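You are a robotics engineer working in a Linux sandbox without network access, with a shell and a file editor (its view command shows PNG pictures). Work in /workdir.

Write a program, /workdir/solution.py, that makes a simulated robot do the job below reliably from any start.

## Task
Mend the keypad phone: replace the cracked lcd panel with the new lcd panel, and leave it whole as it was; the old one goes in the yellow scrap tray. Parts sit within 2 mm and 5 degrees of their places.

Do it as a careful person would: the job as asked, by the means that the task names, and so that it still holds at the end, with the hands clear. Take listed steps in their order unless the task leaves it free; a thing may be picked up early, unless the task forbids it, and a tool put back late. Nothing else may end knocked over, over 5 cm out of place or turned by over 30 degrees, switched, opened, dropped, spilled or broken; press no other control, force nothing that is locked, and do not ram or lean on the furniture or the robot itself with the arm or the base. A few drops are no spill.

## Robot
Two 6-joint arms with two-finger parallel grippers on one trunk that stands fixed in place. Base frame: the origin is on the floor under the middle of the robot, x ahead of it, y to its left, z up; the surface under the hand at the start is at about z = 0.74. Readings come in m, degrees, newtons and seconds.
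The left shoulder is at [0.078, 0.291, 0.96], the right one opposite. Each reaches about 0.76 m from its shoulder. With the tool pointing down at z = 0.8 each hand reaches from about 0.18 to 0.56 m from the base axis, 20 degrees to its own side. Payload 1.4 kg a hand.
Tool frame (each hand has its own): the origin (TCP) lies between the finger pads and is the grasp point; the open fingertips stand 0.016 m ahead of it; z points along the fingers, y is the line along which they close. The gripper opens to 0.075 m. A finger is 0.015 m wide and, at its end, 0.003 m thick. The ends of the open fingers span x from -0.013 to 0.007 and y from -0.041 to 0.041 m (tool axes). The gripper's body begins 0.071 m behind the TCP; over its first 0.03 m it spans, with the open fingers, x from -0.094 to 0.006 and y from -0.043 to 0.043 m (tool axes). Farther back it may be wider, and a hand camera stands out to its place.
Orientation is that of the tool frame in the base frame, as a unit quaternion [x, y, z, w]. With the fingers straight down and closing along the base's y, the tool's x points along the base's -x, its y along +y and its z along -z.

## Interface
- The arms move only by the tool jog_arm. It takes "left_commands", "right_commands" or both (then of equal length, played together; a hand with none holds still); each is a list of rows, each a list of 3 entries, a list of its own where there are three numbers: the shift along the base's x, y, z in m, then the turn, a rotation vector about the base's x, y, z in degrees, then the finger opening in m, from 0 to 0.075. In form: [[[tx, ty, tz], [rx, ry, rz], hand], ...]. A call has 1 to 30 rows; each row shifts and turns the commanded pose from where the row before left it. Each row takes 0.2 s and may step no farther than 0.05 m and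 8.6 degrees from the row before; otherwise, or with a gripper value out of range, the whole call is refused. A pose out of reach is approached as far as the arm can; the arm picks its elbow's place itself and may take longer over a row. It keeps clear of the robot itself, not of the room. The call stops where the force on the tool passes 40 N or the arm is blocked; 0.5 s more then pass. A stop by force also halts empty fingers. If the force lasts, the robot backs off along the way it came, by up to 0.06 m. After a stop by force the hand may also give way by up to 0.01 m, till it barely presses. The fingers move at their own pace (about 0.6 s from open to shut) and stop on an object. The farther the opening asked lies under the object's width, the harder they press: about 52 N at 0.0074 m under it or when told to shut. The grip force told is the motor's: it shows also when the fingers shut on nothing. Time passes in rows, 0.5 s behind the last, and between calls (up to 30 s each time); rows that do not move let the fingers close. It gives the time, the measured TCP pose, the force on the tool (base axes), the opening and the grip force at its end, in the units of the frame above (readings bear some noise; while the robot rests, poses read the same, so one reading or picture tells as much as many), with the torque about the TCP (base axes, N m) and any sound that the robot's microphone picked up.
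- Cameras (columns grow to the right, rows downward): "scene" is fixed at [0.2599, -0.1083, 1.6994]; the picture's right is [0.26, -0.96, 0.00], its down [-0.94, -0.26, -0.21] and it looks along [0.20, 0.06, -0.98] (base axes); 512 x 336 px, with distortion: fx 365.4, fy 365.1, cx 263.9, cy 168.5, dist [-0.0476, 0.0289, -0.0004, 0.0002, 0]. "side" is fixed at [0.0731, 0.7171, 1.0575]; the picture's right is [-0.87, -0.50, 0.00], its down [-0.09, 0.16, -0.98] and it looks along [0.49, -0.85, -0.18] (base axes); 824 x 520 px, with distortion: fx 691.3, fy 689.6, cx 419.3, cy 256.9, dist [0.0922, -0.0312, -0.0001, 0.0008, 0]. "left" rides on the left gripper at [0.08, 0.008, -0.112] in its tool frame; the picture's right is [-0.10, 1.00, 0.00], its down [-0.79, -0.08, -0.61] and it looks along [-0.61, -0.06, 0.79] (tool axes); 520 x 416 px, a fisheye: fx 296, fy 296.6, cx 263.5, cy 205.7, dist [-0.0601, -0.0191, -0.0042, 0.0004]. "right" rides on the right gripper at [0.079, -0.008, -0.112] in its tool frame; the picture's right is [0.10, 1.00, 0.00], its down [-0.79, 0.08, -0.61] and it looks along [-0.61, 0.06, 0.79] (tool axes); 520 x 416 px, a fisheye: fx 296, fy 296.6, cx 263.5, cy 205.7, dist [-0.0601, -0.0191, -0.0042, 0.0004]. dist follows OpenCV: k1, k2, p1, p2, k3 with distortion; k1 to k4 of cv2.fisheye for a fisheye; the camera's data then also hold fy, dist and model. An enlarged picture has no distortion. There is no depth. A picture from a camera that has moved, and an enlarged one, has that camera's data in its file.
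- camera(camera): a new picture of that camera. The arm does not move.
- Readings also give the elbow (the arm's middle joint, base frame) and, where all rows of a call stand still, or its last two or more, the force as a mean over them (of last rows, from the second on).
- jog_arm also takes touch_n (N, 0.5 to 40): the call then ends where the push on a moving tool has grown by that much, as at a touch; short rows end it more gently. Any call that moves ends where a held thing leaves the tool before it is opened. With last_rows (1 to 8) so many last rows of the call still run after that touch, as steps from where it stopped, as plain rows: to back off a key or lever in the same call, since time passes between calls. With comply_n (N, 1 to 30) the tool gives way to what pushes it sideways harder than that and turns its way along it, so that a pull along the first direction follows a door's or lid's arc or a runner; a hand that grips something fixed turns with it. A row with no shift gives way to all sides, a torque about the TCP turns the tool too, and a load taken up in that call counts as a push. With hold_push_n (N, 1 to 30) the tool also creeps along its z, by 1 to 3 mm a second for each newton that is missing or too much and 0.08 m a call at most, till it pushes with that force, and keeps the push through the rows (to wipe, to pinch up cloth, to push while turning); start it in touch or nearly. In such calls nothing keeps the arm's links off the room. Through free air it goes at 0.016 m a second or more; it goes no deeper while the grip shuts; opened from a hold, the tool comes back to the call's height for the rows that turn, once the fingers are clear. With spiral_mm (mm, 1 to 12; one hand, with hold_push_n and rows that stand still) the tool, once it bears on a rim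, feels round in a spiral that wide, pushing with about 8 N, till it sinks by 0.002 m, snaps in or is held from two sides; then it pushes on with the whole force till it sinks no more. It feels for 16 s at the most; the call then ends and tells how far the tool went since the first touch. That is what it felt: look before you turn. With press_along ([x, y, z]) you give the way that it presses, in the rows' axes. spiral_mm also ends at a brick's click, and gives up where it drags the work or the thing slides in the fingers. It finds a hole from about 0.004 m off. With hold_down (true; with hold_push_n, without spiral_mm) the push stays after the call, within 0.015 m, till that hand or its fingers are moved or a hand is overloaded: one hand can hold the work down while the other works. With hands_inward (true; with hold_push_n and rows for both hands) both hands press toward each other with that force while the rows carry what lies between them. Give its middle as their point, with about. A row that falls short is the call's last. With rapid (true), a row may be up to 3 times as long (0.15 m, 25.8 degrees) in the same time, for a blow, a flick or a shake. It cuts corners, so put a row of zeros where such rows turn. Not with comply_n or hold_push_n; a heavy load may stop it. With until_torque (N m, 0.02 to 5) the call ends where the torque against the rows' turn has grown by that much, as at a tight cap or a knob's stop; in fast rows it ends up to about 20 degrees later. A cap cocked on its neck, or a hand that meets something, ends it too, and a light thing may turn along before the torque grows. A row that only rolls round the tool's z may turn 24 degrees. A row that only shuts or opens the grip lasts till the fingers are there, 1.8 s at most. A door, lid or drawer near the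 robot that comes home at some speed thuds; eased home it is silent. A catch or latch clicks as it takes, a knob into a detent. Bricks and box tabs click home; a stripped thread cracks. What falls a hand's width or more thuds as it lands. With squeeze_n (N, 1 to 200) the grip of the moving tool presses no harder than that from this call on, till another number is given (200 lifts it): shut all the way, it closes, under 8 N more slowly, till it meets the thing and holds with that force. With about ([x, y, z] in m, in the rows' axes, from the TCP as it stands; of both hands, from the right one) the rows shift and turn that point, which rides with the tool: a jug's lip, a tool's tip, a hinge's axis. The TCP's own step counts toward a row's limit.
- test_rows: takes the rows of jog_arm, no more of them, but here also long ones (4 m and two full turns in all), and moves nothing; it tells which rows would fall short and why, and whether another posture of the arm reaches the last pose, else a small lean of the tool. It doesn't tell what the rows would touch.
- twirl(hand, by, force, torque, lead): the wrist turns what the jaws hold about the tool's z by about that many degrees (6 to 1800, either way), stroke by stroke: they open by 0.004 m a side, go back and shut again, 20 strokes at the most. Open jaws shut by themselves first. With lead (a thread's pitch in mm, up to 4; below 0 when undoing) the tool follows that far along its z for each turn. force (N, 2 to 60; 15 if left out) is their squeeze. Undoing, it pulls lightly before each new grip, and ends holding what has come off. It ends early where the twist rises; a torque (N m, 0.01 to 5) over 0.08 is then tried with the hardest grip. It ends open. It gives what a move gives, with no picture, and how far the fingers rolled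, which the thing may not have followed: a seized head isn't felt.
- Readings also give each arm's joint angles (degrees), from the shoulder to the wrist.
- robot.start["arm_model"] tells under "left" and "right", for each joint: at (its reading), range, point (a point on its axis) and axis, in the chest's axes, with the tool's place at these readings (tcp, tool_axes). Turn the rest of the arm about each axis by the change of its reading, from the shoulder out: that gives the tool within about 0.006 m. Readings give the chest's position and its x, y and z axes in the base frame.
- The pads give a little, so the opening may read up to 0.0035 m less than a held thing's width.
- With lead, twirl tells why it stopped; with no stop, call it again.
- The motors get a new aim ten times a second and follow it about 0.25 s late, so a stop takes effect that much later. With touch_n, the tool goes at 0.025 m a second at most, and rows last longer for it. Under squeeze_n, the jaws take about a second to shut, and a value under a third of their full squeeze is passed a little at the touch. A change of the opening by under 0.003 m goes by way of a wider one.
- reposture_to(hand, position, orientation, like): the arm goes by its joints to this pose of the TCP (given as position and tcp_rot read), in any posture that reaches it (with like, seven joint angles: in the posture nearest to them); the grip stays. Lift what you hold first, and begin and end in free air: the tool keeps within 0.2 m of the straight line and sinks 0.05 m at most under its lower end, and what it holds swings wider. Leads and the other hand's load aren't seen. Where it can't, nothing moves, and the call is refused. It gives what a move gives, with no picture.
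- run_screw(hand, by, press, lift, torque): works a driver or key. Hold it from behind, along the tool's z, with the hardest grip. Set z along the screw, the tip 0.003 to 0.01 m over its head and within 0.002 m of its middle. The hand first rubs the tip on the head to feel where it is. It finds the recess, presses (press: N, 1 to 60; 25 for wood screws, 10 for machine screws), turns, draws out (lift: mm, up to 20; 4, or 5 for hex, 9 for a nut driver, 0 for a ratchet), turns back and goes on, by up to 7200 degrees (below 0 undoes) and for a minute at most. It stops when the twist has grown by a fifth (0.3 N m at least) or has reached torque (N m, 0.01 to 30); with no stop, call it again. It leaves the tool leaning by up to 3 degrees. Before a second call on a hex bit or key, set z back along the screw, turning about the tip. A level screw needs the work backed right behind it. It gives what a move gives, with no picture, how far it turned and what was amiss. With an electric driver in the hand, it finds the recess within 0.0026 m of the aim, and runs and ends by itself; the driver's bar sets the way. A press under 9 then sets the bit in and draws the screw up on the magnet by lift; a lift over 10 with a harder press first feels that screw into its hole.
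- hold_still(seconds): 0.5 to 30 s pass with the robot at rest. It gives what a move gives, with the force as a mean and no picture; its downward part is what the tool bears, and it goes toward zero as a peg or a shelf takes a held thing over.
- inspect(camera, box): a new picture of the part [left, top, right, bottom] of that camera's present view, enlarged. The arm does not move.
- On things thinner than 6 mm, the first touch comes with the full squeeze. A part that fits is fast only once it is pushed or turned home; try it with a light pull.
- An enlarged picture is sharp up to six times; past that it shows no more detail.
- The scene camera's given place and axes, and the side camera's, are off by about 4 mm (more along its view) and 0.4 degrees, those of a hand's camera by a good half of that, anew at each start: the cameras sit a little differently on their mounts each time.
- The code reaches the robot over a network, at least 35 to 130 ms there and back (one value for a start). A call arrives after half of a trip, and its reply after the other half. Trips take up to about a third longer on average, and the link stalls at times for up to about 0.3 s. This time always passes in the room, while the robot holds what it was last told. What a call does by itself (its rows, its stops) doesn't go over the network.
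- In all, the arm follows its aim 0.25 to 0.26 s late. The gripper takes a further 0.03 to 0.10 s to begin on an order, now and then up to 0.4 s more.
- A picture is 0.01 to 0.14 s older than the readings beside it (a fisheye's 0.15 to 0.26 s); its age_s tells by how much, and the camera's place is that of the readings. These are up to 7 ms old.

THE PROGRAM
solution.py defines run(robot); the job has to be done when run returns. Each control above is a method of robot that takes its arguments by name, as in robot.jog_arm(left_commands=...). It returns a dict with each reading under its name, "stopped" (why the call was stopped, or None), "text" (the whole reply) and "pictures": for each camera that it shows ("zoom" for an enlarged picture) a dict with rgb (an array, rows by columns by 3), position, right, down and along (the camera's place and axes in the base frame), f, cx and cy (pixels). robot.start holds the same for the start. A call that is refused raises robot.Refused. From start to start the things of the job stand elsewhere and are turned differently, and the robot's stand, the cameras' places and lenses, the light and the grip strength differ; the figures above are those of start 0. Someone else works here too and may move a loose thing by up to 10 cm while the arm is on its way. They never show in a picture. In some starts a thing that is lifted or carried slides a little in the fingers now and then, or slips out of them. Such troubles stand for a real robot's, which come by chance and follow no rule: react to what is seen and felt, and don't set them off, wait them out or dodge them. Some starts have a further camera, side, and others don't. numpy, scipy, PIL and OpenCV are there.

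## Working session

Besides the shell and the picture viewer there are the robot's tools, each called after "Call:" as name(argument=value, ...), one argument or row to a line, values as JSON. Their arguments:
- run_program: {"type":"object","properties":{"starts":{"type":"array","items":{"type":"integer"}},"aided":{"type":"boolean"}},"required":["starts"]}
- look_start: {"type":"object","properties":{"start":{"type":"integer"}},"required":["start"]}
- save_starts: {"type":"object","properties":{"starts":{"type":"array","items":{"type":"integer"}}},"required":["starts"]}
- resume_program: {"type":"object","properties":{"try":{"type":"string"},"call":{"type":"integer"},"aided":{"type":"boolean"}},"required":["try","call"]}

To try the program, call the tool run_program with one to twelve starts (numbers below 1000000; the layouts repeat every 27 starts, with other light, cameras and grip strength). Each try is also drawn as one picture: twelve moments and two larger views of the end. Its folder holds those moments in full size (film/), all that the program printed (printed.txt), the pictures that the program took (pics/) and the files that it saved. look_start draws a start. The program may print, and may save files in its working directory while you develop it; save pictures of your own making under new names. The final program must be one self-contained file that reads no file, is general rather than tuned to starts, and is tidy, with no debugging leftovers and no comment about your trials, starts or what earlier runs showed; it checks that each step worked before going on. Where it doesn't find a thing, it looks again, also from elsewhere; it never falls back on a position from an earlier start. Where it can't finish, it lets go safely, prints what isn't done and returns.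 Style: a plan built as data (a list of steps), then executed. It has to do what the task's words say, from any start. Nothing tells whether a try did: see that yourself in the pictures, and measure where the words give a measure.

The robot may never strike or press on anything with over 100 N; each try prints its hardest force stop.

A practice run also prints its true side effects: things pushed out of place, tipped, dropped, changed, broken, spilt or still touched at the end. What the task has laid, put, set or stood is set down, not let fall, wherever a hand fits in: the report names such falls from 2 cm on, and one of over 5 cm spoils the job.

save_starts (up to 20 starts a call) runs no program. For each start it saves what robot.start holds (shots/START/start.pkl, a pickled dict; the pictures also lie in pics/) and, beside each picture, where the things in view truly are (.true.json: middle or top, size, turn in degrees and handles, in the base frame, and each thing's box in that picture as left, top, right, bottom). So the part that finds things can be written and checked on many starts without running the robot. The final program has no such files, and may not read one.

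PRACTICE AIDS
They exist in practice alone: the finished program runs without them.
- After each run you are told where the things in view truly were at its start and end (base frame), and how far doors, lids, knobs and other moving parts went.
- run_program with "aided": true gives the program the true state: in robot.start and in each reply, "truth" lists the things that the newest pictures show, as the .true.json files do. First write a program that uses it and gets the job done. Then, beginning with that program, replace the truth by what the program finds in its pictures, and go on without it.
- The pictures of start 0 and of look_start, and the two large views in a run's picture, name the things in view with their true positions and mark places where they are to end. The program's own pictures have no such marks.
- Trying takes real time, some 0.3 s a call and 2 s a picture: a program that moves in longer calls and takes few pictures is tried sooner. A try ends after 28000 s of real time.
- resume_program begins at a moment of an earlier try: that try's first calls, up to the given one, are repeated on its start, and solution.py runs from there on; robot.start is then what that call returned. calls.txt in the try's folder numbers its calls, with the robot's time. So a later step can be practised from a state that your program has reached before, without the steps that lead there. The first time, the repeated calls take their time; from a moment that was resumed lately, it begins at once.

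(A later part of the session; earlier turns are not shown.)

```bash
cd /workdir && cat src/g_job.py src/z_run.py
```

```text
# ---------------------------------------------------------------- the job

FREE_Z = BENCH_Z + 105
CARRY_Z = BENCH_Z + 49
HEADROOM = 16
PINCH = 9  # how far under a part's width the fingers are told to go
WHOLE_PHONE = HOLDER + COVER.shape.at(COVER.seat)
HELD_DOUBT = (0.5, 1, 0.4, 3, 1.5, 1)
RIDER_DOUBT = (0.3, 0.3, 0.2, 0.2, 0.2, 0.2)
SYNC_DOUBT = (10, 10, 10, 0.25, 0.3, 0.3)


def grip_pose(grip, height=0.0):
    """The tip's pose in a part's frame, with the fingers' lowest corner at that height."""
    azimuth, lean, along = (*grip, 0)[:3]
    return pointing((0, along, height + 5.5 * abs(np.sin(np.radians(lean)))), azimuth, lean)


def apart(first, second):
    return np.linalg.norm((first - second)[:2, 3])


def best_of(options, merit, enough):
    """The first option whose merit is enough, or else the best."""
    rated = []
    for option in options:
        rated.append((merit(option), option))
        if rated[-1][0] >= enough:
            break
    return max(rated, key=lambda each: each[0])[1]


def is_new(picture, pose):
    """Whether the panel at that pose bears the green dot, which may be pale with glare."""
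    dot, face = (np.median(np.log1p(picture.sample(picture.project(rim.at(pose).points)[None])[0]) @ (-1, 1, 0))
                 for rim in (circle(0, -10.5, 3, 3), rectangle((-12, 12), (-20, 6), 3)))
    return dot - face > 0.06


def on_bench(pose):
    return shift(z=BENCH_Z - pose[2, 3]) @ level(pose)


def tumbled(part, pose):
    """Poses round the given one, turned, tipped and raised, in which a fallen part may lie."""
    tips = [spin(*angles) for angles in ((0, 0), (0, 12), (0, -12), (0, 28), (0, -28), (10, 0), (-10, 0))]
    return [guess @ shift(z=-part.corners(tip)[:, 2].min()) @ tip for guess in about(on_bench(pose), (0, -8, 8, -16, 16), (0, 9, 19, 29)) for tip in tips]


@dataclass
class Load:
    arm: Arm
    part: Part
    grip: tuple
    held: np.ndarray  # the part's pose in the tip's frame

    @property
    def pose(self):
        return self.arm.tip @ self.held

    def tip_for(self, pose):
        return pose @ inverse(self.held)


class Job:
    def __init__(self, robot):
        self.robot = robot
        self.arms = [Arm(robot, side) for side in ("left", "right")]
        self.scene = Picture(robot.start["pictures"]["scene"])
        self.poses, self.parked, self.fast = {}, set(), set()
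        self.astray = {}  # the parts that fell or that the fingers missed, and about where
        self.bare = self.strange = None  # the cells where the bench is free, and those where something may stand tall
        self.misses = []  # (thing, pose) where a close look did not show it
        self.balks = []  # (part, pose, arm, grip) of the picks that failed since the last good one
        self.in_place = {}  # for each small loose part, whether the last look showed it in its place
        self.load = None

    # ------------------------------------------------------------ moving about

    def heights(self, but=None):
        """How high things stand over the bench, cell by cell."""
        heights = np.where(self.strange, 70.0, 6.0 * ~self.bare)
        for thing, pose in self.poses.items():
            heights[under(thing.corners(pose, 6 if isinstance(thing, Part) else 12))] = 0
        for thing, pose in self.poses.items():
            for box in thing.shape.boxes if thing is not but else ():
                points = carry(pose, corners(*box))
                heights = np.maximum(heights, under(points) * (points[:, 2].max() - BENCH_Z))
        return heights

    def travel(self, arm, goal):
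        """Takes the hand to goal: high up when it is empty, and no higher than it must with a load."""
        for other in self.arms:
            if other is not arm:
                self.park(other)
        self.parked.discard(arm.side)
        if not self.load:
            return arm.go(arm.raised(arm.tip, FREE_Z), arm.raised(goal, FREE_Z), arm.raised(goal, 0), pace=35)
        poses, heights, lifts = [arm.tip, *(pose for pose, _ in arm.way(arm.tip, arm.joints, goal, 12))], self.heights(), []
        for pose in poses:
            reach = self.load.part.corners(pose @ self.load.held, (22, 16))
            lowest = min(self.load.part.corners(pose @ self.load.held)[:, 2].min(), pose[2, 3])
            lifts.append(min(heights[under(reach)].max(initial=0) + HEADROOM + BENCH_Z, CARRY_Z) - lowest + pose[2, 3])
        arm.go(*(arm.raised(shift(z=max(lifts[max(i - 1, 0):i + 2]) - pose[2, 3]) @ pose, 0) for i, pose in enumerate(poses)), arm.raised(goal, 0), pace=14)

    def park(self, arm):
        """Takes the hand out of the scene camera's view of the bench."""
        def clearance(tip):
            sight = tip[:3, 3] + (0, 0, 190) - self.scene.pose[:3, 3]
            return np.linalg.norm(self.scene.pose[:3, 3] + sight * (BENCH_Z - self.scene.pose[2, 3]) / sight[2] - GRID.mean((0, 1)))

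        if arm.side not in self.parked:
            places = (pointing(arm.shoulder * (1, 1, 0) + turn((0, 0, swing)) @ (210, 0, BENCH_Z + 200), 180 + swing, 0)
                      for swing in np.sign(arm.shoulder[1]) * np.array((50, 70, 90)))
            arm.go(arm.raised(arm.tip, FREE_Z), best_of(places, clearance, 400), pace=40)
            self.parked.add(arm.side)

    def look_out(self, arm, place):
        """Brings the hand to where its camera has a clear view of that place."""
        toward = arm.bearing(place) + 180
        self.travel(arm, pointing((*place[:2], BENCH_Z + 130) + turn((0, 0, toward)) @ (80, 0, 0), toward, -20))

    # ------------------------------------------------------------ looking

    def scene_zoom(self, points, margin=0):
        return Picture(self.robot.inspect(camera="scene", box=self.scene.box_round(points, margin))["pictures"]["zoom"])

    def outlooks(self):
        """Views of the bench, first the scene camera's and then the hands': (pictures, what hides, how to enlarge)."""
        for arm in self.arms:
            self.park(arm)
        yield [self.scene_zoom(corners((x, y, BENCH_Z), (x + 270, y + 350, BENCH_Z))) for x in (180, 450) for y in (-270, 80)], (), self.scene_zoom
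        for arm, (ahead, inward) in itertools.product(self.arms, ((480, 200), (330, 280), (330, 50), (520, 0))):
            self.look_out(arm, arm.shoulder + (ahead, -inward * np.sign(arm.shoulder[1]), 0))
            yield [arm.look()], arm.blocks(), arm.look

    def search(self, *things):
        """Finds things anywhere on the bench."""
        things = [thing for thing in things if thing not in self.poses]
        for pictures, blocks, enlarge in self.outlooks() if things else ():
            if not blocks:
                colours = TopView(pictures).colours
                self.bare = cv2.medianBlur(colours["bench"].astype(np.uint8), 7) > 0
                self.strange = cv2.medianBlur((colours["bench"] | colours["dark"] | colours["pale"]).astype(np.uint8), 7) == 0
            for thing in things:
                view = TopView(pictures, thing.size[2], blocks)
                own = [patch for patch in thing.pattern if patch[1][0] <= thing.size[0] / 2]
                spots = view.spots(own, self.astray[thing]) if thing in self.astray else []
                self.pick_out(thing, spots + view.spots(thing.pattern), enlarge, blocks)
            things = [thing for thing in things if thing not in self.poses]
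            if not things:
                return
        if things:
            self.poses.update({thing: self.seat_of(thing) for thing in things if isinstance(thing, Part) and PHONE in self.poses})
            raise Trouble("did not find the " + ", the ".join(thing.name for thing in things))

    def pick_out(self, thing, spots, enlarge, blocks):
        """Of the spots where its colours show, takes the one that has the thing's outline too."""
        misses = [pose for missed, pose in self.misses if missed is thing]
        best = 0.7 - 0.03 * len(misses)
        for score, pose in spots:
            if score < 0.4 or best > 0.82:
                continue
            trace("search", thing.name, score, pose[:3, 3], heading(pose))
            if thing is not TRAY:
                picture = enlarge(thing.corners(pose), 10)
                shape, doubt = (WHOLE_PHONE, (30, 30, 0.1, 0.05, 0.05, 15)) if thing is PHONE else (thing.shape, (30, 30, 15, 10, 10, 15))
                fit = locate(picture, shape, about(pose, (0, -6, 6, -13, 13, -20, 20)), 14, blocks, doubt, keep=6)
                snap("found", picture, fit=fit.pose, guess=pose, **({} if thing is PHONE else dict(part=thing.name)))
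                trace("  outline", fit.share, fit.pose[:3, 3], heading(fit.pose), tilt(fit.pose))
                score, pose = (score + min(fit.share, 1.9 * fit.count / len(shape.outline.points))) / 2, level(fit.pose)
                if pose[2, 3] < BENCH_Z + 16:
                    sight = picture.pose[:3, 3] - pose[:3, 3]
                    pose = shift(*sight * (BENCH_Z - pose[2, 3]) / sight[2]) @ pose
                score *= thing not in PANELS or is_new(picture, fit.pose) == (thing is NEW_PANEL)
            score -= 0.1 * sum(apart(pose, miss) < 15 for miss in misses)
            if score > best:
                best, self.poses[thing] = score, pose

    def seat_of(self, part):
        return self.poses[PHONE] @ part.seat

    def at_phone(self, part):
        return isinstance(part, Part) and part in self.poses and apart(self.poses[part], self.seat_of(part)) < 15

    def blocks(self, arm):
        """What hides the bench from the hand's camera."""
        return arm.blocks() + (self.load.part.shape.blocks(self.load.pose) if self.load else [])

    def look_at_phone(self, arm, span, shape=None):
        """A picture of the phone, by which the arm's readings are corrected."""
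        holder = self.poses[PHONE]
        picture = arm.look(PHONE.corners(holder), 1.3 * span)
        inside = [part for part in PARTS if self.at_phone(part)]
        shape = shape or (HOLDER if set(inside) - set(PANELS) else HOLDER + OPEN_FRONT)
        shape = shape.behind(part.shape.at(shift(*carry(inverse(holder), self.poses[part][:3, 3]))) for part in inside)
        fit = locate(picture, shape, [holder], span, self.blocks(arm), LOOSE if span > 20 else SYNC_DOUBT)
        if fit.share < 0.8:
            bent = [arm.tip @ inverse(arm.actual(arm.joints + WRIST * angle)[0]) @ holder for angle in (0, -4, 4, -8, 8)]
            wide = locate(picture, shape, [guess for pose in bent for guess in about(pose, (0, -4, 4), (0, -8, 8))], 35, self.blocks(arm), keep=12, enough=0.8)
            trace("  wide", fit.share, fit.count, wide.share, wide.count)
            fit = max(fit, wide, key=lambda each: each.count)
        tip = arm.tip
        snap("phone", picture, tip=tip, width=arm.width, fit=fit.pose)
        if fit.share < 0.6:
            raise Trouble(f"the {arm.side} hand's camera does not make out the holder")
        arm.is_really_at(holder @ inverse(fit.pose) @ tip)
        trace("  sync", arm.side, fit.share, fit.count, gap(arm.tip, tip))
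        picture.pose = arm.tip @ arm.mount
        return picture

    def see(self, arm, part, span=6):
        """Measures a thing that lies about where it is thought to be."""
        pose = self.poses[part]
        if self.at_phone(part):
            picture = self.look_at_phone(arm, span)
            if part.size[1] < 60:
                picture = arm.look(part.corners(pose), 20)
            fit = max((refit(picture, part.shape, guess, self.blocks(arm), (3, 3, 1, 2, 1, 3), 8) for guess in (self.seat_of(part), pose)),
                      key=lambda each: each.share)
        elif part is TRAY:
            picture = arm.look(part.corners(pose), 2 * span)
            fit = cover_patch(picture, "yellow", part.shape.outline.points, pose, span)
        else:
            picture = arm.look(part.corners(pose), 2 * span)
            guesses = about(pose, (0, -7, 7), (0, 7)) if span > 8 else [pose]
            fit = locate(picture, part.shape, guesses, span, self.blocks(arm), (30, 30, 8, 5, 5, 15), keep=6)
        if part is not TRAY and fit.share < 0.72:
            trace("  poor", fit.share, fit.pose[:3, 3])
            wide = arm.look(part.corners(pose, 30))
            found = locate(wide, part.shape, tumbled(part, pose), 30, self.blocks(arm), keep=16)
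            snap("wide", wide, tip=arm.tip, width=arm.width, fit=found.pose, part=part.name, guess=pose)
            trace("  wide", found.share, found.count, found.pose[:3, 3])
            if found.share > fit.share:
                picture, fit = wide, found
        snap("see", picture, tip=arm.tip, width=arm.width, fit=fit.pose, part=part.name, guess=pose)
        trace("  see", part.name, fit.share, fit.count, "moved", gap(fit.pose, pose), "at", fit.pose[:3, 3], "tilt", tilt(fit.pose), "seat", gap(fit.pose, self.seat_of(part)) if self.at_phone(part) else "")
        mistaken = part in PANELS and not self.at_phone(part) and is_new(picture, fit.pose) != (part is NEW_PANEL)
        if fit.share < (0.85 if part is TRAY else 0.68) or mistaken:
            self.misses.append((part, self.poses.pop(part)))
            raise Trouble(f"the {part.name} is not where it was")
        self.poses[part] = fit.pose
        for name, outline in getattr(part, "riders", ()):
            self.in_place[name] = track(picture, Shape(outline), fit.pose, (5, 3, 2), self.blocks(arm), RIDER_DOUBT).share > 0.5
            trace2("  rider", name, self.in_place[name])

    def see_load(self):
        """Measures how the part sits in the fingers."""
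        arm, part, pose = self.load.arm, self.load.part, self.load.pose
        if arm.width < part.width(self.load.grip) - 5:
            raise Trouble(f"the {part.name} has left the fingers")
        picture = arm.look(part.corners(pose), 16)
        fit = refit(picture, part.shape, pose, arm.blocks(), HELD_DOUBT, 12)
        snap("load", picture, tip=arm.tip, width=arm.width, fit=fit.pose, part=part.name, guess=pose)
        trace("  load", part.name, fit.share, fit.count, "w", arm.width, "moved", gap(fit.pose, pose), "held", gap(inverse(fit.pose) @ arm.tip, grip_pose((270, 0))))
        if fit.share < 0.55:
            raise Trouble(f"the {part.name} does not sit right in the fingers")
        self.load.held = inverse(arm.tip) @ fit.pose

    # ------------------------------------------------------------ choosing hand, grip and place

    def free_spot(self, part, wish):
        """The pose nearest to wish, and turned like it, where the bench has room for the part and the fingers."""
        taken = ~self.bare
        for thing, pose in self.poses.items():
            if thing is not part:
                taken = taken | under(thing.corners(pose))
        middle = np.array(taken.shape) // 2
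        kernel = under(part.corners(frame(GRID[tuple(middle)], wish[:3, :3]), (22, 12)))
        kernel = kernel[middle[0] - 50:middle[0] + 51, middle[1] - 50:middle[1] + 51].astype(np.float32)
        clash = kernel.sum() - cv2.filter2D((~taken).astype(np.float32), -1, kernel, borderType=cv2.BORDER_CONSTANT)
< truncated lines 272-416 >
        hover = 2.4 if hold.snug else 5 if hold is part.in_phone else max(6, part.size[2] + 1)
        if hold is not part.in_phone and edges[:, 2].min() > BENCH_Z + 4:
            hold = replace(hold, height=-0.3, lands=False)
        in_part, within = grip_pose(grip, hold.height), np.array((2.0, min(1.3, spare / 6), 1.0, 0.8, 1.5, 1.3))
        if self.room(arm, self.poses[part] @ in_part, self.heights(part)) < -14:
            raise Trouble(f"the {part.name} lies badly for that grip")
        self.astray[part] = self.poses[part]
        self.balks.append((part, self.poses[part], arm, grip))
        self.come_down(part, arm, in_part, hover, within, hold.lands)
        for _ in range(3):
            self.line_up(part, arm, in_part, hover * hold.lands, within)
            if not hold.lands or self.land_beside(part, arm, in_part, hover, width + spare):
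                held = inverse(arm.tip) @ self.poses[part]
                arm.grip(width - PINCH, squeeze_n=part.squeeze)
                trace("  grip", arm.width, "n", self.robot.n, gap(self.poses[part] @ in_part, arm.tip))
                too_high = arm.off(self.poses[part] @ in_part)[0][2]
                if -2 < arm.width + part.give - width < 1.1 and (hold.lands or -1.2 < too_high < 2.2):
                    break
            arm.ease()
            arm.grip(width + hold.spare)
            arm.rise(hover + 2, 3)
        else:
            raise Trouble(f"the fingers missed the {part.name}")
        held[1, 3] = 0
        self.load, self.balks, arm.heard = Load(arm, part, grip, held), [], ""
        self.fast.discard(part)
        del self.poses[part], self.astray[part]
        arm.rise(20)
        self.see_load()

    def let_go(self, spare):
        arm = self.load.arm
        self.poses[self.load.part], self.load = self.load.pose, None
        arm.grip(arm.width + spare)
        arm.rise(30, 6)

    def set_down(self, pose):
        arm, part = self.load.arm, self.load.part
        trace("SET DOWN", part.name, pose[:3, 3], "n", self.robot.n)
        self.travel(arm, arm.over(self.load.tip_for(pose), 22))
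        self.see_load()
        goal = self.load.tip_for(pose)
        arm.settle(arm.over(goal, 8), (4, 4, 2.5, 1.5, 1.5, 4))
        if apart(arm.tip, goal) > 25:
            raise Trouble(f"the {arm.side} hand does not get to where the {part.name} is to lie")
        arm.land(arm.tip[2, 3] - goal[2, 3], beyond=20)
        arm.ease()
        self.let_go(10)
        self.poses[part] = on_bench(self.poses[part])

    def misplacement(self, part, pose):
        """How far a part's corners lie beside its seat, and how high each of them lies over it."""
        errors = part.corners(inverse(self.poses[PHONE]) @ pose) - part.corners(part.seat)
        trace("  home?", errors[::2].ravel())
        return np.abs(errors[:, :2]).max(), errors[:, 2]

    def seated(self, part):
        """Whether a look shows the part down in its seat."""
        if not self.at_phone(part):
            return False
        _, arm, grip = self.best_way(part, self.seat_of(part), part.grips, lambda *_: self.seat_of(part))
        view = shift(z=30) @ self.seat_of(part) @ grip_pose(grip)
        if np.linalg.norm(gap(view, arm.tip)) > 20:
            self.travel(arm, view)
        self.see(arm, part, 12)
        return self.is_down(part)

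    def is_down(self, part):
        beside, heights = self.misplacement(part, self.poses[part])
        return max(beside, heights.max()) < (2.0 if part in self.fast else 1.3)

    def has_caught(self, arm, part):
        """Whether the part's catches were heard to take."""
        if arm.heard.rfind("snap") > arm.heard.rfind("pop"):
            self.fast.add(part)
        return part in self.fast

    def bring_home(self):
        """One try at putting the held part into its seat."""
        arm, part = self.load.arm, self.load.part
        touch = self.seat_of(part) @ part.lead
        within = np.array((0.6, 0.6, 1.0, 0.6, 0.6, 0.4))
        self.see_load()
        held = self.load.held
        for _ in range(6):
            self.look_at_phone(arm, 6)
            goal = arm.over(touch @ inverse(held), 3)
            trace("  seat", gap(arm.tip @ held, self.seat_of(part)))
            if self.has_caught(arm, part) or (np.abs(arm.off(goal, held[:3, 3])[0]) < 1.3 * within).all():
                break
            arm.settle(goal, within, held[:3, 3], tries=7)
            trace("  lined", arm.off(goal, held[:3, 3])[0], "n", self.robot.n)
        arm.land(3, 2)
        arm.bear([(*self.poses[PHONE][:3, :3] @ push[:3], push[3]) for push in part.pushes])
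        if self.has_caught(arm, part):
            return True
        unloaded = arm.errors
        try:
            self.see_load()
            self.look_at_phone(arm, 6)
            beside, heights = self.misplacement(part, self.load.pose)
        finally:
            arm.assume(unloaded)
        return beside < part.play and heights.mean() < 1.3

    # ------------------------------------------------------------ after a mishap

    def regain(self):
        if any(arm.stopped for arm in self.arms):
            for arm in self.arms:
                arm.regain()

    def free_hands(self):
        """What is still held is set down on the bench, and the hands come up."""
        if self.load:
            arm, part = self.load.arm, self.load.part
            self.astray[part] = self.load.pose
            arm.grip(part.width(self.load.grip) - PINCH)
            if arm.width > part.width(self.load.grip) - 5:
                arm.rise(12)
                self.set_down(self.aside(part, arm, self.load.grip))
            self.load = None
        for arm in self.arms:
            if arm.side not in self.parked:
                arm.grip(min(max(arm.width + 8, 40), 75))
                arm.go(arm.raised(arm.tip, CARRY_Z), pace=8)

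    def withdraw(self):
        """Ends the work early. A part that cannot be taken to a free spot is set down where it is."""
        def lower():
            if self.load:
                self.load.arm.land(0, beyond=120)
                self.load.arm.ease()
                self.let_go(10)

        for action in (self.free_hands, self.free_hands, lower, self.finish):
            try:
                self.regain()
                action()
            except (Trouble, self.robot.Refused) as trouble:
                print(f"drawing back: {trouble}")

    def shove(self, part):
        """Pushes a part that the fingers cannot get round along the bench; a push off its middle makes it veer."""
        pose, heights, plans = on_bench(self.poses[part]), self.heights(part), []
        for side, veer in itertools.product((0, 90, 180, 270), (0, -1, 1)):
            behind = spin(z=side) @ shift(-part.width((side + 90, 0)) / 2 - 13, -0.28 * veer * part.width((side, 0)))
            end = pose @ spin(z=side) @ shift(42, 12 * veer) @ spin(z=10 * veer - side)
            way = (pose @ spin(z=side + 10 * veer))[:3, 0]
            rammed = np.minimum(heights, 16)[under(part.corners(end, 3)) & ~under(part.corners(pose, 3))].mean()
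            crowding = min(self.crowding(part, end, grip, heights, 7) for grip in part.loose_grips[:4])
            clutter = np.minimum(heights, 16)[under(part.corners(end, 10))].mean()
            for arm, roll in itertools.product(self.arms, (0, -90, 90)):
                start = behind @ grip_pose((roll, 0))
                merit = self.room(arm, pose @ start, heights) - self.clash(pose @ start, 0, 4, heights)
                plans.append((merit - 3 * rammed - 0.5 * min(crowding, 8) - 2 * clutter, arm, start, way, end))
        merit, arm, start, way, self.astray[part] = max(plans, key=lambda plan: plan[0])
        trace("SHOVE", part.name, merit, arm.side, start[:3, 3], heading(start), way, "n", self.robot.n)
        arm.opening = 30
        self.travel(arm, shift(z=40) @ pose @ start)
        self.see(arm, part, 16)
        start, arm.opening = on_bench(self.poses.pop(part)) @ start, 2
        arm.go(shift(z=20) @ start, pace=10)
        arm.settle(arm.over(start, 12), (2, 2, 3, 2, 2, 5))
        arm.land(12, 1.5, beyond=12)
        arm.go(shift(z=-4) @ arm.tip, shift(*way * 60 - (0, 0, 4)) @ arm.tip, pace=4)
        arm.go(shift(*(0, 0, 15) - way * 10) @ arm.tip, pace=4)

    def tidy(self, part):
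        """Sees to it that a part lies in its seat, or flat on the bench with room for the fingers."""
        def best_way():
            return self.best_way(part, self.poses[part], part.grips + part.loose_grips, lambda *_: self.poses[part])

        for _ in range(4):
            self.search(TRAY, part)
            if part is OLD_PANEL and self.scrapped(part):
                return
            _, arm, grip = best_way()
            arm.opening = 75
            self.travel(arm, shift(z=45) @ level(self.poses[part]) @ grip_pose(grip))
            self.see(arm, part, 20)
            pose, (_, arm, grip) = self.poses[part], best_way()
            crowding, later = (self.crowding(part, pose, grip, self.heights(part), hold.spare) for hold in (self.hold(part), part.loose))
            flat = tilt(pose) < 4 and pose[2, 3] < BENCH_Z + 4 and len(self.balked(part, pose)) < 2
            trace("TIDY", part.name, carry(inverse(self.poses[PHONE]), pose[:3, 3]), turn_of(pose), arm.side, grip, "crowding", crowding, "n", self.robot.n)
            if self.at_phone(part) and self.is_down(part) or flat and later < 1 and grip in part.grips + ANY_WAY:
                return
            if crowding < 1 and len(self.balked(part, pose)) < 2 or part.corners(pose)[:, 2].min() > BENCH_Z + 9:
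                self.pick(part, arm, grip)
                return self.set_down(self.aside(part, arm, grip))
            self.shove(part)
        self.search(part)

    def recover(self):
        self.regain()
        self.free_hands()
        for part in PARTS:
            if part in self.astray:
                self.tidy(part)
                self.astray.pop(part, None)

    # ------------------------------------------------------------ the plan's steps

    def prepare(self):
        for arm in self.arms:
            self.park(arm)
            if not arm.find_fingers():
                raise Trouble(f"the {arm.side} hand's camera does not make out the fingers")
        self.search(PHONE, TRAY, NEW_PANEL)
        for part in (COVER, HOUSING, BOARD, OLD_PANEL):
            self.poses[part] = self.seat_of(part)
        for arm in self.arms[::-1]:
            self.look_out(arm, self.poses[PHONE][:3, 3])
            self.look_at_phone(arm, 30, WHOLE_PHONE)

    def set_aside(self, part):
        self.search(part)
        if self.at_phone(part):
            self.fetch(part, lambda arm, grip: self.aside(part, arm, grip))
            arm = self.load.arm
            self.set_down(self.aside(part, arm, self.load.grip))
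            self.see(arm, part, 12)
        if part is COVER and self.poses[part][2, 3] > BENCH_Z + 4.5:
            self.snap_on(part)
            raise Trouble(f"the {HOUSING.name} came off with the {part.name}")

    def scrap(self, part):
        self.search(TRAY, part)
        if not self.scrapped(part):
            self.fetch(part, self.in_tray)
            arm, grip = self.load.arm, self.load.grip
            self.travel(arm, shift(z=CARRY_Z - BENCH_Z) @ self.load.tip_for(self.in_tray(arm, grip)))
            self.see(arm, TRAY, 20)
            self.set_down(self.in_tray(arm, grip, 24))
            del self.poses[TRAY], self.poses[part]
            self.search(TRAY, part)
        if not self.scrapped(part):
            raise Trouble(f"the {part.name} does not lie in the tray")

    def scrapped(self, part):
        return (np.abs(carry(inverse(self.poses[TRAY]), self.poses[part][:3, 3])[:2]) < (29, 39)).all()

    def fit(self, part):
        self.search(part)
        if self.seated(part):
            return
        seat = self.seat_of(part)
        self.fetch(part, lambda *_: seat, for_phone=True)
        arm = self.load.arm
        if carry(inverse(self.load.pose), arm.tip[:3, 3])[2] < -1.8:
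            raise Trouble(f"the {part.name} sits too deep in the fingers")
        trace("FIT", part.name, "n", self.robot.n)
        self.travel(arm, shift(z=20) @ self.load.tip_for(seat))
        for _ in range(4):
            if self.bring_home():
                break
            arm.go(shift(z=10) @ arm.tip, pace=3)
        else:
            raise Trouble(f"the {part.name} does not go into its seat")
        self.let_go(6 if part is NEW_PANEL else 14)
        self.poses[part] = seat
        if not self.seated(part):
            raise Trouble(f"the {part.name} is not down in its seat")

    def snap_on(self, part):
        """Fits a part with catches; if they were not heard to take, presses on it with the shut fingers."""
        self.fit(part)
        if part in self.fast:
            return
        _, arm, grip = self.best_way(part, self.seat_of(part), part.grips, lambda *_: self.seat_of(part))
        goal = self.seat_of(part) @ grip_pose(grip, part.size[2])
        arm.grip(4)
        arm.settle(arm.over(goal, 5), (3, 3, 1.5, 2, 2, 5))
        arm.land(5)
        arm.bear(PRESS)
        self.has_caught(arm, part)
        arm.opening = 60
        arm.go(shift(z=10) @ arm.tip, shift(z=20) @ goal, pace=4)
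        if not self.seated(part):
            raise Trouble(f"the {part.name} does not stay shut")

    def finish(self):
        for arm in self.arms:
            self.park(arm)


PLAN = (("find the phone, the scrap tray and the new panel", Job.prepare),
        ("take off the cover", Job.set_aside, COVER),
        ("take off the rear housing", Job.set_aside, HOUSING),
        ("take out the board", Job.set_aside, BOARD),
        ("put the cracked panel in the scrap tray", Job.scrap, OLD_PANEL),
        ("fit the new panel", Job.fit, NEW_PANEL),
        ("put the board back", Job.fit, BOARD),
        ("snap the rear housing on", Job.snap_on, HOUSING),
        ("snap the cover on", Job.snap_on, COVER),
        ("draw the hands clear", Job.finish))
TRIES = 7


def carry_out(job, title, action, *things):
    for attempt in range(TRIES):
        try:
            if attempt:
                job.recover()
            action(job, *things)
            return True
        except (Trouble, job.robot.Refused) as trouble:
            print(f"{title}: {trouble}")
            trace("TROUBLE", title, trouble, "n", job.robot.n)
    return False


def run(robot):
    job = Job(robot)
    for number, step in enumerate(PLAN):
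        if not carry_out(job, *step):
            job.withdraw()
            print("Not done:", "; ".join(title for title, *_ in PLAN[number:]))
            break
    else:
        print("The new panel is in, the phone is shut and the cracked panel lies in the scrap tray.")
    for name, in_place in job.in_place.items():
        if not in_place:
            print(f"Not done: the {name} was not seen in its place.")
```

```bash
cd /workdir && sed -n 268,420p src/g_job.py
```

```text
        middle = np.array(taken.shape) // 2
        kernel = under(part.corners(frame(GRID[tuple(middle)], wish[:3, :3]), (22, 12)))
        kernel = kernel[middle[0] - 50:middle[0] + 51, middle[1] - 50:middle[1] + 51].astype(np.float32)
        clash = kernel.sum() - cv2.filter2D((~taken).astype(np.float32), -1, kernel, borderType=cv2.BORDER_CONSTANT)
        return frame(GRID.reshape(-1, 3)[(np.linalg.norm(GRID - wish[:3, 3], axis=2) + 3 * clash).argmin()], wish[:3, :3])

    @staticmethod
    def facing(arm, place, grip):
        """The level pose at place in which that grip leaves the wrist unrolled."""
        return frame(place, turn((0, 0, arm.bearing(place) + 180 - grip[0])))

    @property
    def between_arms(self):
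        middle = (self.arms[0].shoulder + self.arms[1].shoulder) * (0.5, 0.5, 0) + (290, 0, BENCH_Z)
        return middle + np.array([(0, 0, 0), (45, -50, 0), (45, 50, 0), (0, -90, 0), (0, 90, 0)])

    def aside(self, part, arm, grip):
        """Where to lay a part down: the big ones side by side next to the holder, the one that comes off last the nearest."""
        holder, heights = self.poses[PHONE], self.heights(part)
        wishes = [self.facing(arm, place, grip) for place in self.between_arms]
        if part not in PANELS:
            inward = (self.arms[0].shoulder - holder[:3, 3]) * (1, 1, 0)
            across = 80 + 72 * (BOARD, HOUSING, COVER).index(part)
            spot = self.free_spot(part, shift(*inward * across / max(abs(inward @ holder[:3, 0]), 300)) @ holder)
            wishes.insert(0, spot @ spin(z=min(0, self.arms[0].bearing(spot[:3, 3]) - self.arms[0].bearing(holder[:3, 3]))))
        return best_of((self.free_spot(part, wish) for wish in wishes), lambda spot: self.room(arm, spot @ grip_pose(grip), heights), -1)

    def in_tray(self, arm, grip, most=12):
        """Where to lay a panel in the tray; it is tipped, by up to most, where that spares the arm a stretch."""
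        tray = self.poses[TRAY]
        toward = carry(inverse(tray), arm.shoulder) * (1, 1, 0)
        place = carry(tray, toward / np.linalg.norm(toward) * (7, 15, 0) + (0, 0, TRAY_FLOOR))
        for lean in range(0, min(most, 54 + grip[1]) + 1, 6):
            axis = turn((0, 0, arm.bearing(place))) @ (0, -lean, 0)
            goal = moved(self.facing(arm, place, grip), np.r_[0, 0, 23 * np.sin(np.radians(lean)), axis])
            if arm.posture(goal @ grip_pose(grip, 30))[1] > 8 - lean / 2:
                break
        return goal

    @staticmethod
    def room(arm, tip, heights):
        """How well the arm manages that pose: the joints' margin up to 2, less if the camera comes near the trunk or something on the bench."""
        camera = carry(tip, arm.mount[:3, 3])
        margin = min(arm.posture(shift(z=20) @ tip)[1], (camera[0] - arm.shoulder[0] - 140) / 4, 2)
        near = (np.linalg.norm(GRID[..., :2] - camera[:2], axis=2) < 50) & (BENCH_Z + heights + 25 > camera[2])
        return margin - min(0.02 * near.sum(), 6)

    @staticmethod
    def clash(tip, shut, opening, heights):
        """How deep the fingers at that pose would go into things while they close from opening to shut."""
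        hull = carry(tip, finger_hull(shut, opening))
        return max(0, (BENCH_Z + heights[cells_of(hull)] - hull[:, 2])[heights[cells_of(hull)] > 0].max(initial=0) - 2)

    def hold(self, part):
        """How to come to a part where it lies now."""
        if part in self.astray:
            return replace(part.loose, spare=7)
        return part.in_phone if self.at_phone(part) else part.loose

    def crowding(self, part, pose, grip, heights, spare):
        return self.clash(pose @ grip_pose(grip), part.width(grip), part.width(grip) + spare + 4, heights)

    def balked(self, part, pose):
        """The hands and grips that have failed on the part lying there."""
        return [(arm, grip) for thing, place, arm, grip in self.balks if thing is part and apart(place, pose) < 6]

    def best_way(self, part, pose, grips, goal_of):
        """(merit, arm, grip) for a move of the part from pose; the merit is below zero where it strains the arm."""
        ways, heights = [], self.heights(part)
        hold = self.hold(part) if part in self.astray else part.in_phone if apart(pose, self.seat_of(part)) < 15 else part.loose
        for arm, (rank, grip) in itertools.product(self.arms, enumerate(grips)):
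            margin = self.room(arm, pose @ grip_pose(grip), heights)
            if margin > -12:
                margin = min(margin, self.room(arm, goal_of(arm, grip) @ grip_pose(grip), heights))
                margin -= 0 if hold is part.in_phone else min(0.8 * self.crowding(part, pose, grip, heights, hold.spare), 8)
            ways.append((margin - 0.05 * rank - 0.7 * self.balked(part, pose).count((arm, grip)), arm, grip))
        return max(ways, key=lambda way: way[0])

    def fetch(self, part, goal_of, for_phone=False):
        """Takes the part with a hand and a grip that reach goal_of(arm, grip), if need be by way of a place between the arms."""
        self.search(part)
        grips = part.grips if for_phone else part.loose_grips + part.grips
        first_grips = part.grips if self.at_phone(part) else part.loose_grips + part.grips
        merit, arm, grip = self.best_way(part, self.poses[part], [grip for grip in grips if grip in first_grips], goal_of)
        trace("direct", merit, arm.side, grip)

        def relays():
            for place, azimuth in itertools.product(self.between_arms[:3], (180, 210, 150, 240, 120)):
                stop = self.free_spot(part, frame(place, turn((0, 0, azimuth - part.grips[0][0]))))
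                yield stop, self.best_way(part, self.poses[part], first_grips, lambda *_: stop), self.best_way(part, stop, grips, goal_of)

        if merit < -1.5:
            stop, first, second = best_of(relays(), lambda relay: min(relay[1][0], relay[2][0]), 0)
            trace("relay", first[0], second[0], stop[:3, 3], heading(stop), first[1].side, first[2], second[1].side, second[2])
            if min(first[0], second[0]) > merit + 1:
                self.pick(part, *first[1:])
                self.set_down(stop)
                merit, arm, grip = second
        if merit < -12:
            self.misses.append((part, self.poses.pop(part)))
            raise Trouble(f"no hand can take the {part.name} where it has to go")
        self.pick(part, arm, grip)

    # ------------------------------------------------------------ handling

    def come_down(self, part, arm, in_part, hover, within, to_land):
        """Lowers the open fingers to hover over their place at the part, in short steps where something tall is near."""
        goal, half = self.poses[part] @ in_part, arm.opening / 2 + 16
        tallest = self.heights(part)[under(carry(goal, corners((-20, -half, 0), (16, half, 0))))].max()
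        top = np.clip(BENCH_Z + tallest + 10 - goal[2, 3], hover + 12, 40)
        arm.go(shift(z=top) @ goal, pace=10)
        for height in np.arange(top, hover + 12, -8):
            arm.settle(shift(z=height) @ goal, 2 * within)
        arm.settle(arm.over(goal, hover) if to_land else shift(z=hover) @ goal, 2 * within)

    def line_up(self, part, arm, in_part, hover, within):
        """Looks and corrects till the tip is hover over its place at the part."""
        for look in range(8):
            self.see(arm, part)
            goal = arm.over(self.poses[part] @ in_part, hover)
            if (np.abs(arm.off(goal)[0]) < (1.3 + 0.03 * look ** 2) * within).all():
                return
            arm.settle(goal, within)
            trace("  lined", arm.off(goal)[0], "n", self.robot.n)
            if np.abs(arm.off(goal)[0][:3]).max() > 4:
                break
        raise Trouble(f"the fingers do not get beside the {part.name}")

    def land_beside(self, part, arm, in_part, hover, opening):
        """Sets the fingertips down; whether a look shows them beside the part, and the part undisturbed."""
        before = self.poses[part]
        if opening < arm.opening:
            arm.grip(opening)
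            if arm.width > opening + 1:
                return False
        arm.land(hover, 5)
        self.see(arm, part)
        error = arm.off(self.poses[part] @ in_part)[0]
        trace("  landed", error, "turned", gap(self.poses[part], before)[3:], "n", self.robot.n)
        return error[2] < 2.4 and np.abs(gap(self.poses[part], before)[3:5]).max() < 4

    def pick(self, part, arm, grip):
        trace("PICK", part.name, arm.side, grip, "n", self.robot.n)
        hold, width = self.hold(part), part.width(grip)
        spare = hold.snug or hold.spare
        arm.opening = width + hold.spare
        self.travel(arm, shift(z=40) @ self.poses[part] @ grip_pose(grip, hold.height))
        self.see(arm, part, 16 if self.at_phone(part) else 25)
        edges = carry(self.poses[part] @ grip_pose((grip[0], 0, *grip[2:])), [(0, -width / 2, 0), (0, width / 2, 0)])
        hover = 2.4 if hold.snug else 5 if hold is part.in_phone else max(6, part.size[2] + 1)
        if hold is not part.in_phone and edges[:, 2].min() > BENCH_Z + 4:
            hold = replace(hold, height=-0.3, lands=False)
        in_part, within = grip_pose(grip, hold.height), np.array((2.0, min(1.3, spare / 6), 1.0, 0.8, 1.5, 1.3))
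```

```bash
cd /workdir && cat src/e_bench.py src/c_shapes.py; ls; ls runs 2>/dev/null | tail -15; cat dev/r.sh dev/sum.sh dev/rec.sh mk.sh dev/ehead.py dev/all.py
```

```text
# ---------------------------------------------------------------- the bench from above, by colour

BENCH_Z = 740.0
CELL = 2.0
GRID = np.stack(np.meshgrid(np.arange(160, 740, CELL), np.arange(-320, 440, CELL), [BENCH_Z], indexing="ij"), -1)[:, :, 0]
BENCH_RGB = np.array([0.28, 0.43, 0.60], np.float32)
# Hue (degrees), saturation and value ranges in a picture balanced on the bench's blue.
COLOURS = {"bench": ((190, 230), (0.3, 1), (0.25, 0.9)), "red": ((-25, 14), (0.35, 1), (0.2, 9)),
           "orange": ((10, 40), (0.28, 1), (0.15, 9)), "yellow": ((32, 62), (0.45, 1), (0.2, 9)),
           "green": ((100, 175), (0.25, 1), (0.1, 9)), "pale": ((-180, 180), (0, 0.3), (0.3, 9)),
           "white": ((-180, 180), (0, 0.3), (0.6, 9)), "grey": ((-180, 180), (0, 0.35), (0, 0.6)),
           "dark": ((-180, 180), (0, 0.75), (0, 0.42))}


def colours_in(picture, rgb):
    """For each colour, which of these samples from the picture have it."""
    blue = picture.rgb[picture.rgb[..., 2] > 1.15 * picture.rgb[..., 0] + 15]
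    gain = BENCH_RGB / np.median(blue, axis=0) if len(blue) > 500 else np.float32(1 / 255)
    hue, saturation, value = np.moveaxis(cv2.cvtColor(rgb * gain, cv2.COLOR_RGB2HSV), 2, 0)
    return {name: ((hue - h[0]) % 360 <= h[1] - h[0]) & (s[0] <= saturation) & (saturation <= s[1]) & (v[0] <= value) & (value <= v[1])
            for name, (h, s, v) in COLOURS.items()}


def colours_at(picture, points):
    return colours_in(picture, picture.sample(picture.project(points.reshape(-1, 3)).reshape(*points.shape[:2], 2)))


def cover_patch(picture, colour, points, pose, span):
    """The level pose near pose at which the hull of a thing's points covers its colour and no bench, and how well it does."""
    colours = colours_in(picture, picture.rgb[::3, ::3])
    votes = colours[colour].astype(int) - colours["bench"]

    def covered(trial):
        hull = cv2.convexHull((picture.project(carry(trial, points)) * 16 / 3).astype(np.int32))
        return cv2.fillConvexPoly(np.zeros(votes.shape, np.uint8), hull, 1, shift=4) > 0

    for step in np.geomspace(span / 2, 0.5, 16):
        trials = [pose @ shift(x, y) @ spin(z=angle) for x, y, angle in itertools.product((0, -step, step), repeat=3)]
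        pose = max(trials, key=lambda trial: votes[covered(trial)].sum())
    inside = covered(pose)
    return Fit(pose, votes[inside].sum() / max(colours[colour].sum(), 0.2 * inside.sum(), 1))


class TopView:
    """What pictures show on a level plane over the bench, cell by cell."""

    def __init__(self, pictures, height=0.0, blocks=()):
        self.known = np.zeros(GRID.shape[:2], bool)
        self.colours = {name: self.known for name in COLOURS}
        points = (GRID + (0, 0, height)).reshape(-1, 3)
        for picture in pictures:
            eye = picture.pose[:3, 3]
            steep = np.hypot(*(points - eye)[:, :2].T) < 1.8 * (eye[2] - points[:, 2])
            shown = steep & picture.holds(picture.project(points), 0)
            shown[shown] = ~screened(eye, points[shown], blocks)
            fresh = shown.reshape(self.known.shape) & ~self.known
            self.colours = {name: self.colours[name] | (has & fresh)
                            for name, has in colours_at(picture, points.reshape(GRID.shape)).items()}
            self.known = self.known | fresh

    def spots(self, pattern, near=None, keep=3):
        """The level poses, anywhere or near a pose, at which a pattern of (colours, half size, centre) patches fits best, with their scores."""
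        reach = int(max(np.hypot(*np.add(half, np.abs(centre))) for _, half, centre in pattern) / CELL) + 1
        cells = np.stack(np.meshgrid(*2 * [np.arange(-reach, reach + 1) * CELL], indexing="ij"), -1)
        layers = [(np.any([self.colours[name] for name in names.split()], axis=0) + 0.4 * ~self.known).astype(np.float32)
                  for names, _, _ in pattern]
        angles, scores = np.arange(0, 360, 7.5), []
        for angle in angles:
            own, covered, score, total = cells @ turn((0, 0, angle))[:2, :2], False, 0.0, 0.0
            for layer, (_, half, centre) in zip(layers, pattern):
                inside = (np.abs(own - centre) <= half).all(2)
                kernel, covered = (inside & ~covered).astype(np.float32), covered | inside
                weight = float(kernel.sum()) ** 0.3
                match = cv2.filter2D(layer, -1, kernel / kernel.sum(), borderType=cv2.BORDER_CONSTANT)
                score, total = score + weight * np.log(0.05 + 0.95 * match), total + weight
            scores.append(np.exp(score / total))
        best, turns = np.max(scores, axis=0), angles[np.argmax(scores, axis=0)]
        if near is not None:
            best = best * (np.linalg.norm(GRID[..., :2] - near[:2, 3], axis=2) < 120)
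        peaks = np.flatnonzero(best >= cv2.dilate(best, np.ones((21, 21))))
        return [(best.flat[peak], frame(GRID.reshape(-1, 3)[peak], turn((0, 0, turns.flat[peak]))))
                for peak in peaks[np.argsort(-best.flat[peaks])[:keep]]]


def cells_of(points):
    return tuple(np.clip(np.round((points - GRID[0, 0])[:, :2] / CELL).astype(int), 0, np.subtract(GRID.shape[:2], 1)).T)


def under(points):
    """The cells under the hull of some points."""
    hull = cv2.convexHull(np.round((points - GRID[0, 0])[:, 1::-1] / CELL).astype(np.int32))
    return cv2.fillConvexPoly(np.zeros(GRID.shape[:2], np.uint8), hull, 1) > 0


# ---------------------------------------------------------------- shapes (mm)
# The holder's frame stands on the bench under the middle of the phone: x across it, y toward the keypad end.

HOLDER = Shape(rectangle((-33.55, 33.55), (-87.55, 87.55), 8, 5.8, 5, slack=0.5)
               + rectangle((-13, 13), (-70, -58), 25.9, pitch=2.5, sides="swe")
               + rectangle((-13, 13), (58, 70), 25.9, pitch=2.5, sides="nwe")
               + circle(-25, -78, 9.8, 4) + circle(25, -78, 9.8, 4) + circle(-25, 78, 9.8, 4) + circle(25, 78, 9.8, 4),
               [((-24.3, -57.3, 23), (24.3, 57.3, 26.5)), ((-12.8, -69.8, 9), (12.8, 69.8, 25.5)), ((-7, -88, 12), (7, -70, 28)),
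                ((-33, -87, 0), (33, 87, 7.5))])
OPEN_FRONT = Shape(rectangle((-17.97, 17.97), (4.16, 46.16), 27.95, slack=0.2) + rectangle((-24, 24), (-57, 57), 26.4, 7.3, slack=0.05))

# A loose thing's frame lies in the middle of its underside.
COVER_SHAPE = Shape(rectangle((-24, 24), (-57, 57), 5.55, 7.3) + circle(0, -18.78, 5.55, 4.7, 16)
                    + rectangle((-7, 7), (-42.9, -32.65), 5.55, pitch=1.8, sides="ns", slack=1)
                    + rectangle((-17, 17), (-56.5, 0), 5.55, sides="s", slack=1), [((-24, -57, 0), (24, 57, 5.4))])
BATTERY = rectangle((-17.05, 17.05), (-1.9, 46.2), 11, pitch=3, slack=1)
LOUDSPEAKER = ellipse(0, -38, 5.2, 8.05, 5.55, 20)
CAMERA_MODULE = circle(0, -19, 7, 3, 16) + rectangle((-4.2, 4.2), (-23.2, -14.8), 5.4, pitch=1.5, slack=0.3)
HOUSING_SHAPE = Shape(rectangle((-24, 24), (-57, 57), 7.2, 7.3) + rectangle((-21.7, 21.7), (-55, -7.4), 11.2, 5.2, sides="nwe")
                      + circle(0, -18.95, 11.2, 2.96) + BATTERY + rectangle((-18.7, 18.7), (46.3, 55.3), 10.1, pitch=3, sides="n"),
                      [((-23.8, -56.8, 0), (23.8, 56.8, 7)), ((-21.5, -54.8, 6), (21.5, -7.7, 10.9)), ((-16.8, -8, 6), (16.8, 54, 10))])
BOARD_SHAPE = Shape(rectangle((-21.2, 21.2), (-54.4, 54.4), 1, 4.5, slack=0.3)
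                    + rectangle((-14.05, 11.9), (-4.7, 10.15), 2, pitch=2.5, slack=0.3)
                    + rectangle((-17.05, 16.8), (14.3, 44.1), 2, pitch=3, slack=0.3) + LOUDSPEAKER,
                    [((-21.2, -54.4, -0.2), (21.2, 54.4, 0.8)), ((-9.5, -45, 0), (9.5, -31, 4.9)), ((-3.8, -22.8, 0), (3.8, -15.2, 5.1))])
PANEL_SHAPE = Shape(rectangle((-17.52, 17.52), (-23, 23), 3.1, pitch=2.5) + foot((-17.5, 17.5), (-23, 23), 0, pitch=4)
                    + rectangle((-17.52, 17.52), (-23, 23), 3.1, pitch=4, sides="s", slack=1)
                    + rectangle((-10, 10), (11, 23), 3.2, pitch=2, sides="swe", slack=1), [((-17.5, -23, 0), (17.5, 23, 3))])
GREEN_DOT = Shape(circle(0, -10.57, 3.2, 6, 28))
TRAY_SHAPE = Shape(rectangle((-45, 45), (-55, 55), 24, 10, 50) + rectangle((-45, 45), (-55, 55), 0, 10, 50),
                   [((-45, -55, 0), (45, 55, 4)), ((-45, -55, 0), (-38, 55, 24)), ((38, -55, 0), (45, 55, 24)),
                    ((-45, -55, 0), (45, -48, 24)), ((-45, 48, 0), (45, 55, 24))])

# A finger's outline as its hand's camera sees it: (tool x, distance outside the opening, tool z), from the tool's end.
FINGER_LINES = (((4.0, 0.18, 0), (-3.0, 0.18, 0), 4), ((-7.7, 0.18, -3.25), (-16.7, 0.15, -13.5), 8),
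                ((6.35, 3.15, -3.15), (6.25, 7.2, -26), 10), ((6.4, 8.7, -30.9), (6.5, 12.9, -41.1), 8),
                ((6.1, 1.2, -0.2), (6.1, 2.0, -0.2), 3))
TCP_TO_TIP = shift(z=16)


def finger_shape(opening):
    points, along = [], []
    for side, (start, end, count) in itertools.product((-1, 1), FINGER_LINES):
        start, end = (np.array([x, side * (opening / 2 + out), z]) for x, out, z in (start, end))
        points += list(np.linspace(start, end, count))
        along += [(end - start) / np.linalg.norm(end - start)] * count
    return Shape(Outline(points, along, np.zeros((len(points), 3)), 1.0))


def finger_hull(shut, opening):
    """Points on the fingers' skin while they close from opening to shut."""
    return np.array([(x, side * y, z) for z, back, thick in ((0, -3, 2), (-4, -8, 3), (-13, -17, 5), (-26, -27, 7), (-41, -42, 13))
                     for x in np.linspace(back, 6, 6) for y in np.linspace(shut / 2 + 3, opening / 2 + thick, 4) for side in (-1, 1)])


def hand_blocks(tip, opening):
    """Boxes round the fingers and the gripper's body."""
    blocks = [(tip, (-110, -60, -130), (9, 60, -72))]
    for side, (back, thick, low, high) in itertools.product(
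            (-1, 1), ((-12, 5, -7, 1), (-21, 7, -17, -7), (-33, 10, -30, -17), (-55, 16, -45, -30), (-95, 26, -75, -45))):
        ys = sorted((side * (opening / 2 - 0.7), side * (opening / 2 + thick)))
        blocks.append((tip, (back, ys[0], low), (7.5, ys[1], high)))
    return blocks


build.py
dev
dump.py
mk.sh
mont.py
pics
runs
shots
solution.py
src
start0
v
060_start49
061_start41
061_start46
062_start52
062_start53
062_start54
062_start55
062_start56
062_start57
062_start58
062_start59
062_start60
062_start61
062_start62
062_start63
#!/bin/bash
# r.sh run call first [last] : build a resuming solution
cat > /workdir/dev/res.py <<X
def main(robot):
    job=resume(robot,'$1',$2); steps(job,$3,${4:-99})
X
/workdir/mk.sh dev/ehead.py dev/res.py
#!/bin/bash
for d in "$@"; do for r in /workdir/runs/${d}_*; do echo "## $(basename $r) $(grep -a '===== end' $r/trace.txt) snaps $(grep -ac 'None snap' $r/trace.txt) $(grep -a 'rider.*False' $r/trace2.txt | wc -l) regrips $(( $(grep -ac '^  grip' $r/trace.txt) - $(grep -ac '^PICK' $r/trace.txt) ))"; grep -a "TROUBLE\|GAVE\|CRASH\|DROPPED\|SHOVE" $r/trace.txt | cut -c1-170; grep -a -A12 Traceback $r/printed.txt | tail -8; done; done
#!/bin/bash
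for d in "$@"; do for r in /workdir/runs/${d}*; do echo "## $(basename $r)"; grep -a "TROUBLE\|GAVE\|CRASH\|DROPPED\|TIDY\|SHOVE\|  wide\|LOOSE" $r/trace.txt | grep -av "on purpose" | sed 's/  */ /g; s/\[ /[/g; s/\(\.[0-9]\)[0-9]\([] ]\)/\1\2/g; s/TROUBLE .* the \(.* arm was\|fingers missed\)/TROUBLE \1/' | cut -c1-150; done; done
#!/bin/bash
# dev build: core + dev tools + experiment
cd /workdir; cat src/[a-y]_*.py dev/devtools.py > dev/core.py; cat dev/core.py "$@" > solution.py; python3 -c "import ast;ast.parse(open('solution.py').read())"
def run(robot):
    import traceback
    rec=Recorder(robot)
    try: main(rec)
    except Exception as e: trace('CRASH',traceback.format_exc()); print('CRASH',repr(e)[:200])
    save_all(rec)
def main(robot):
    job=robot.job=Job(robot); steps(job)
```

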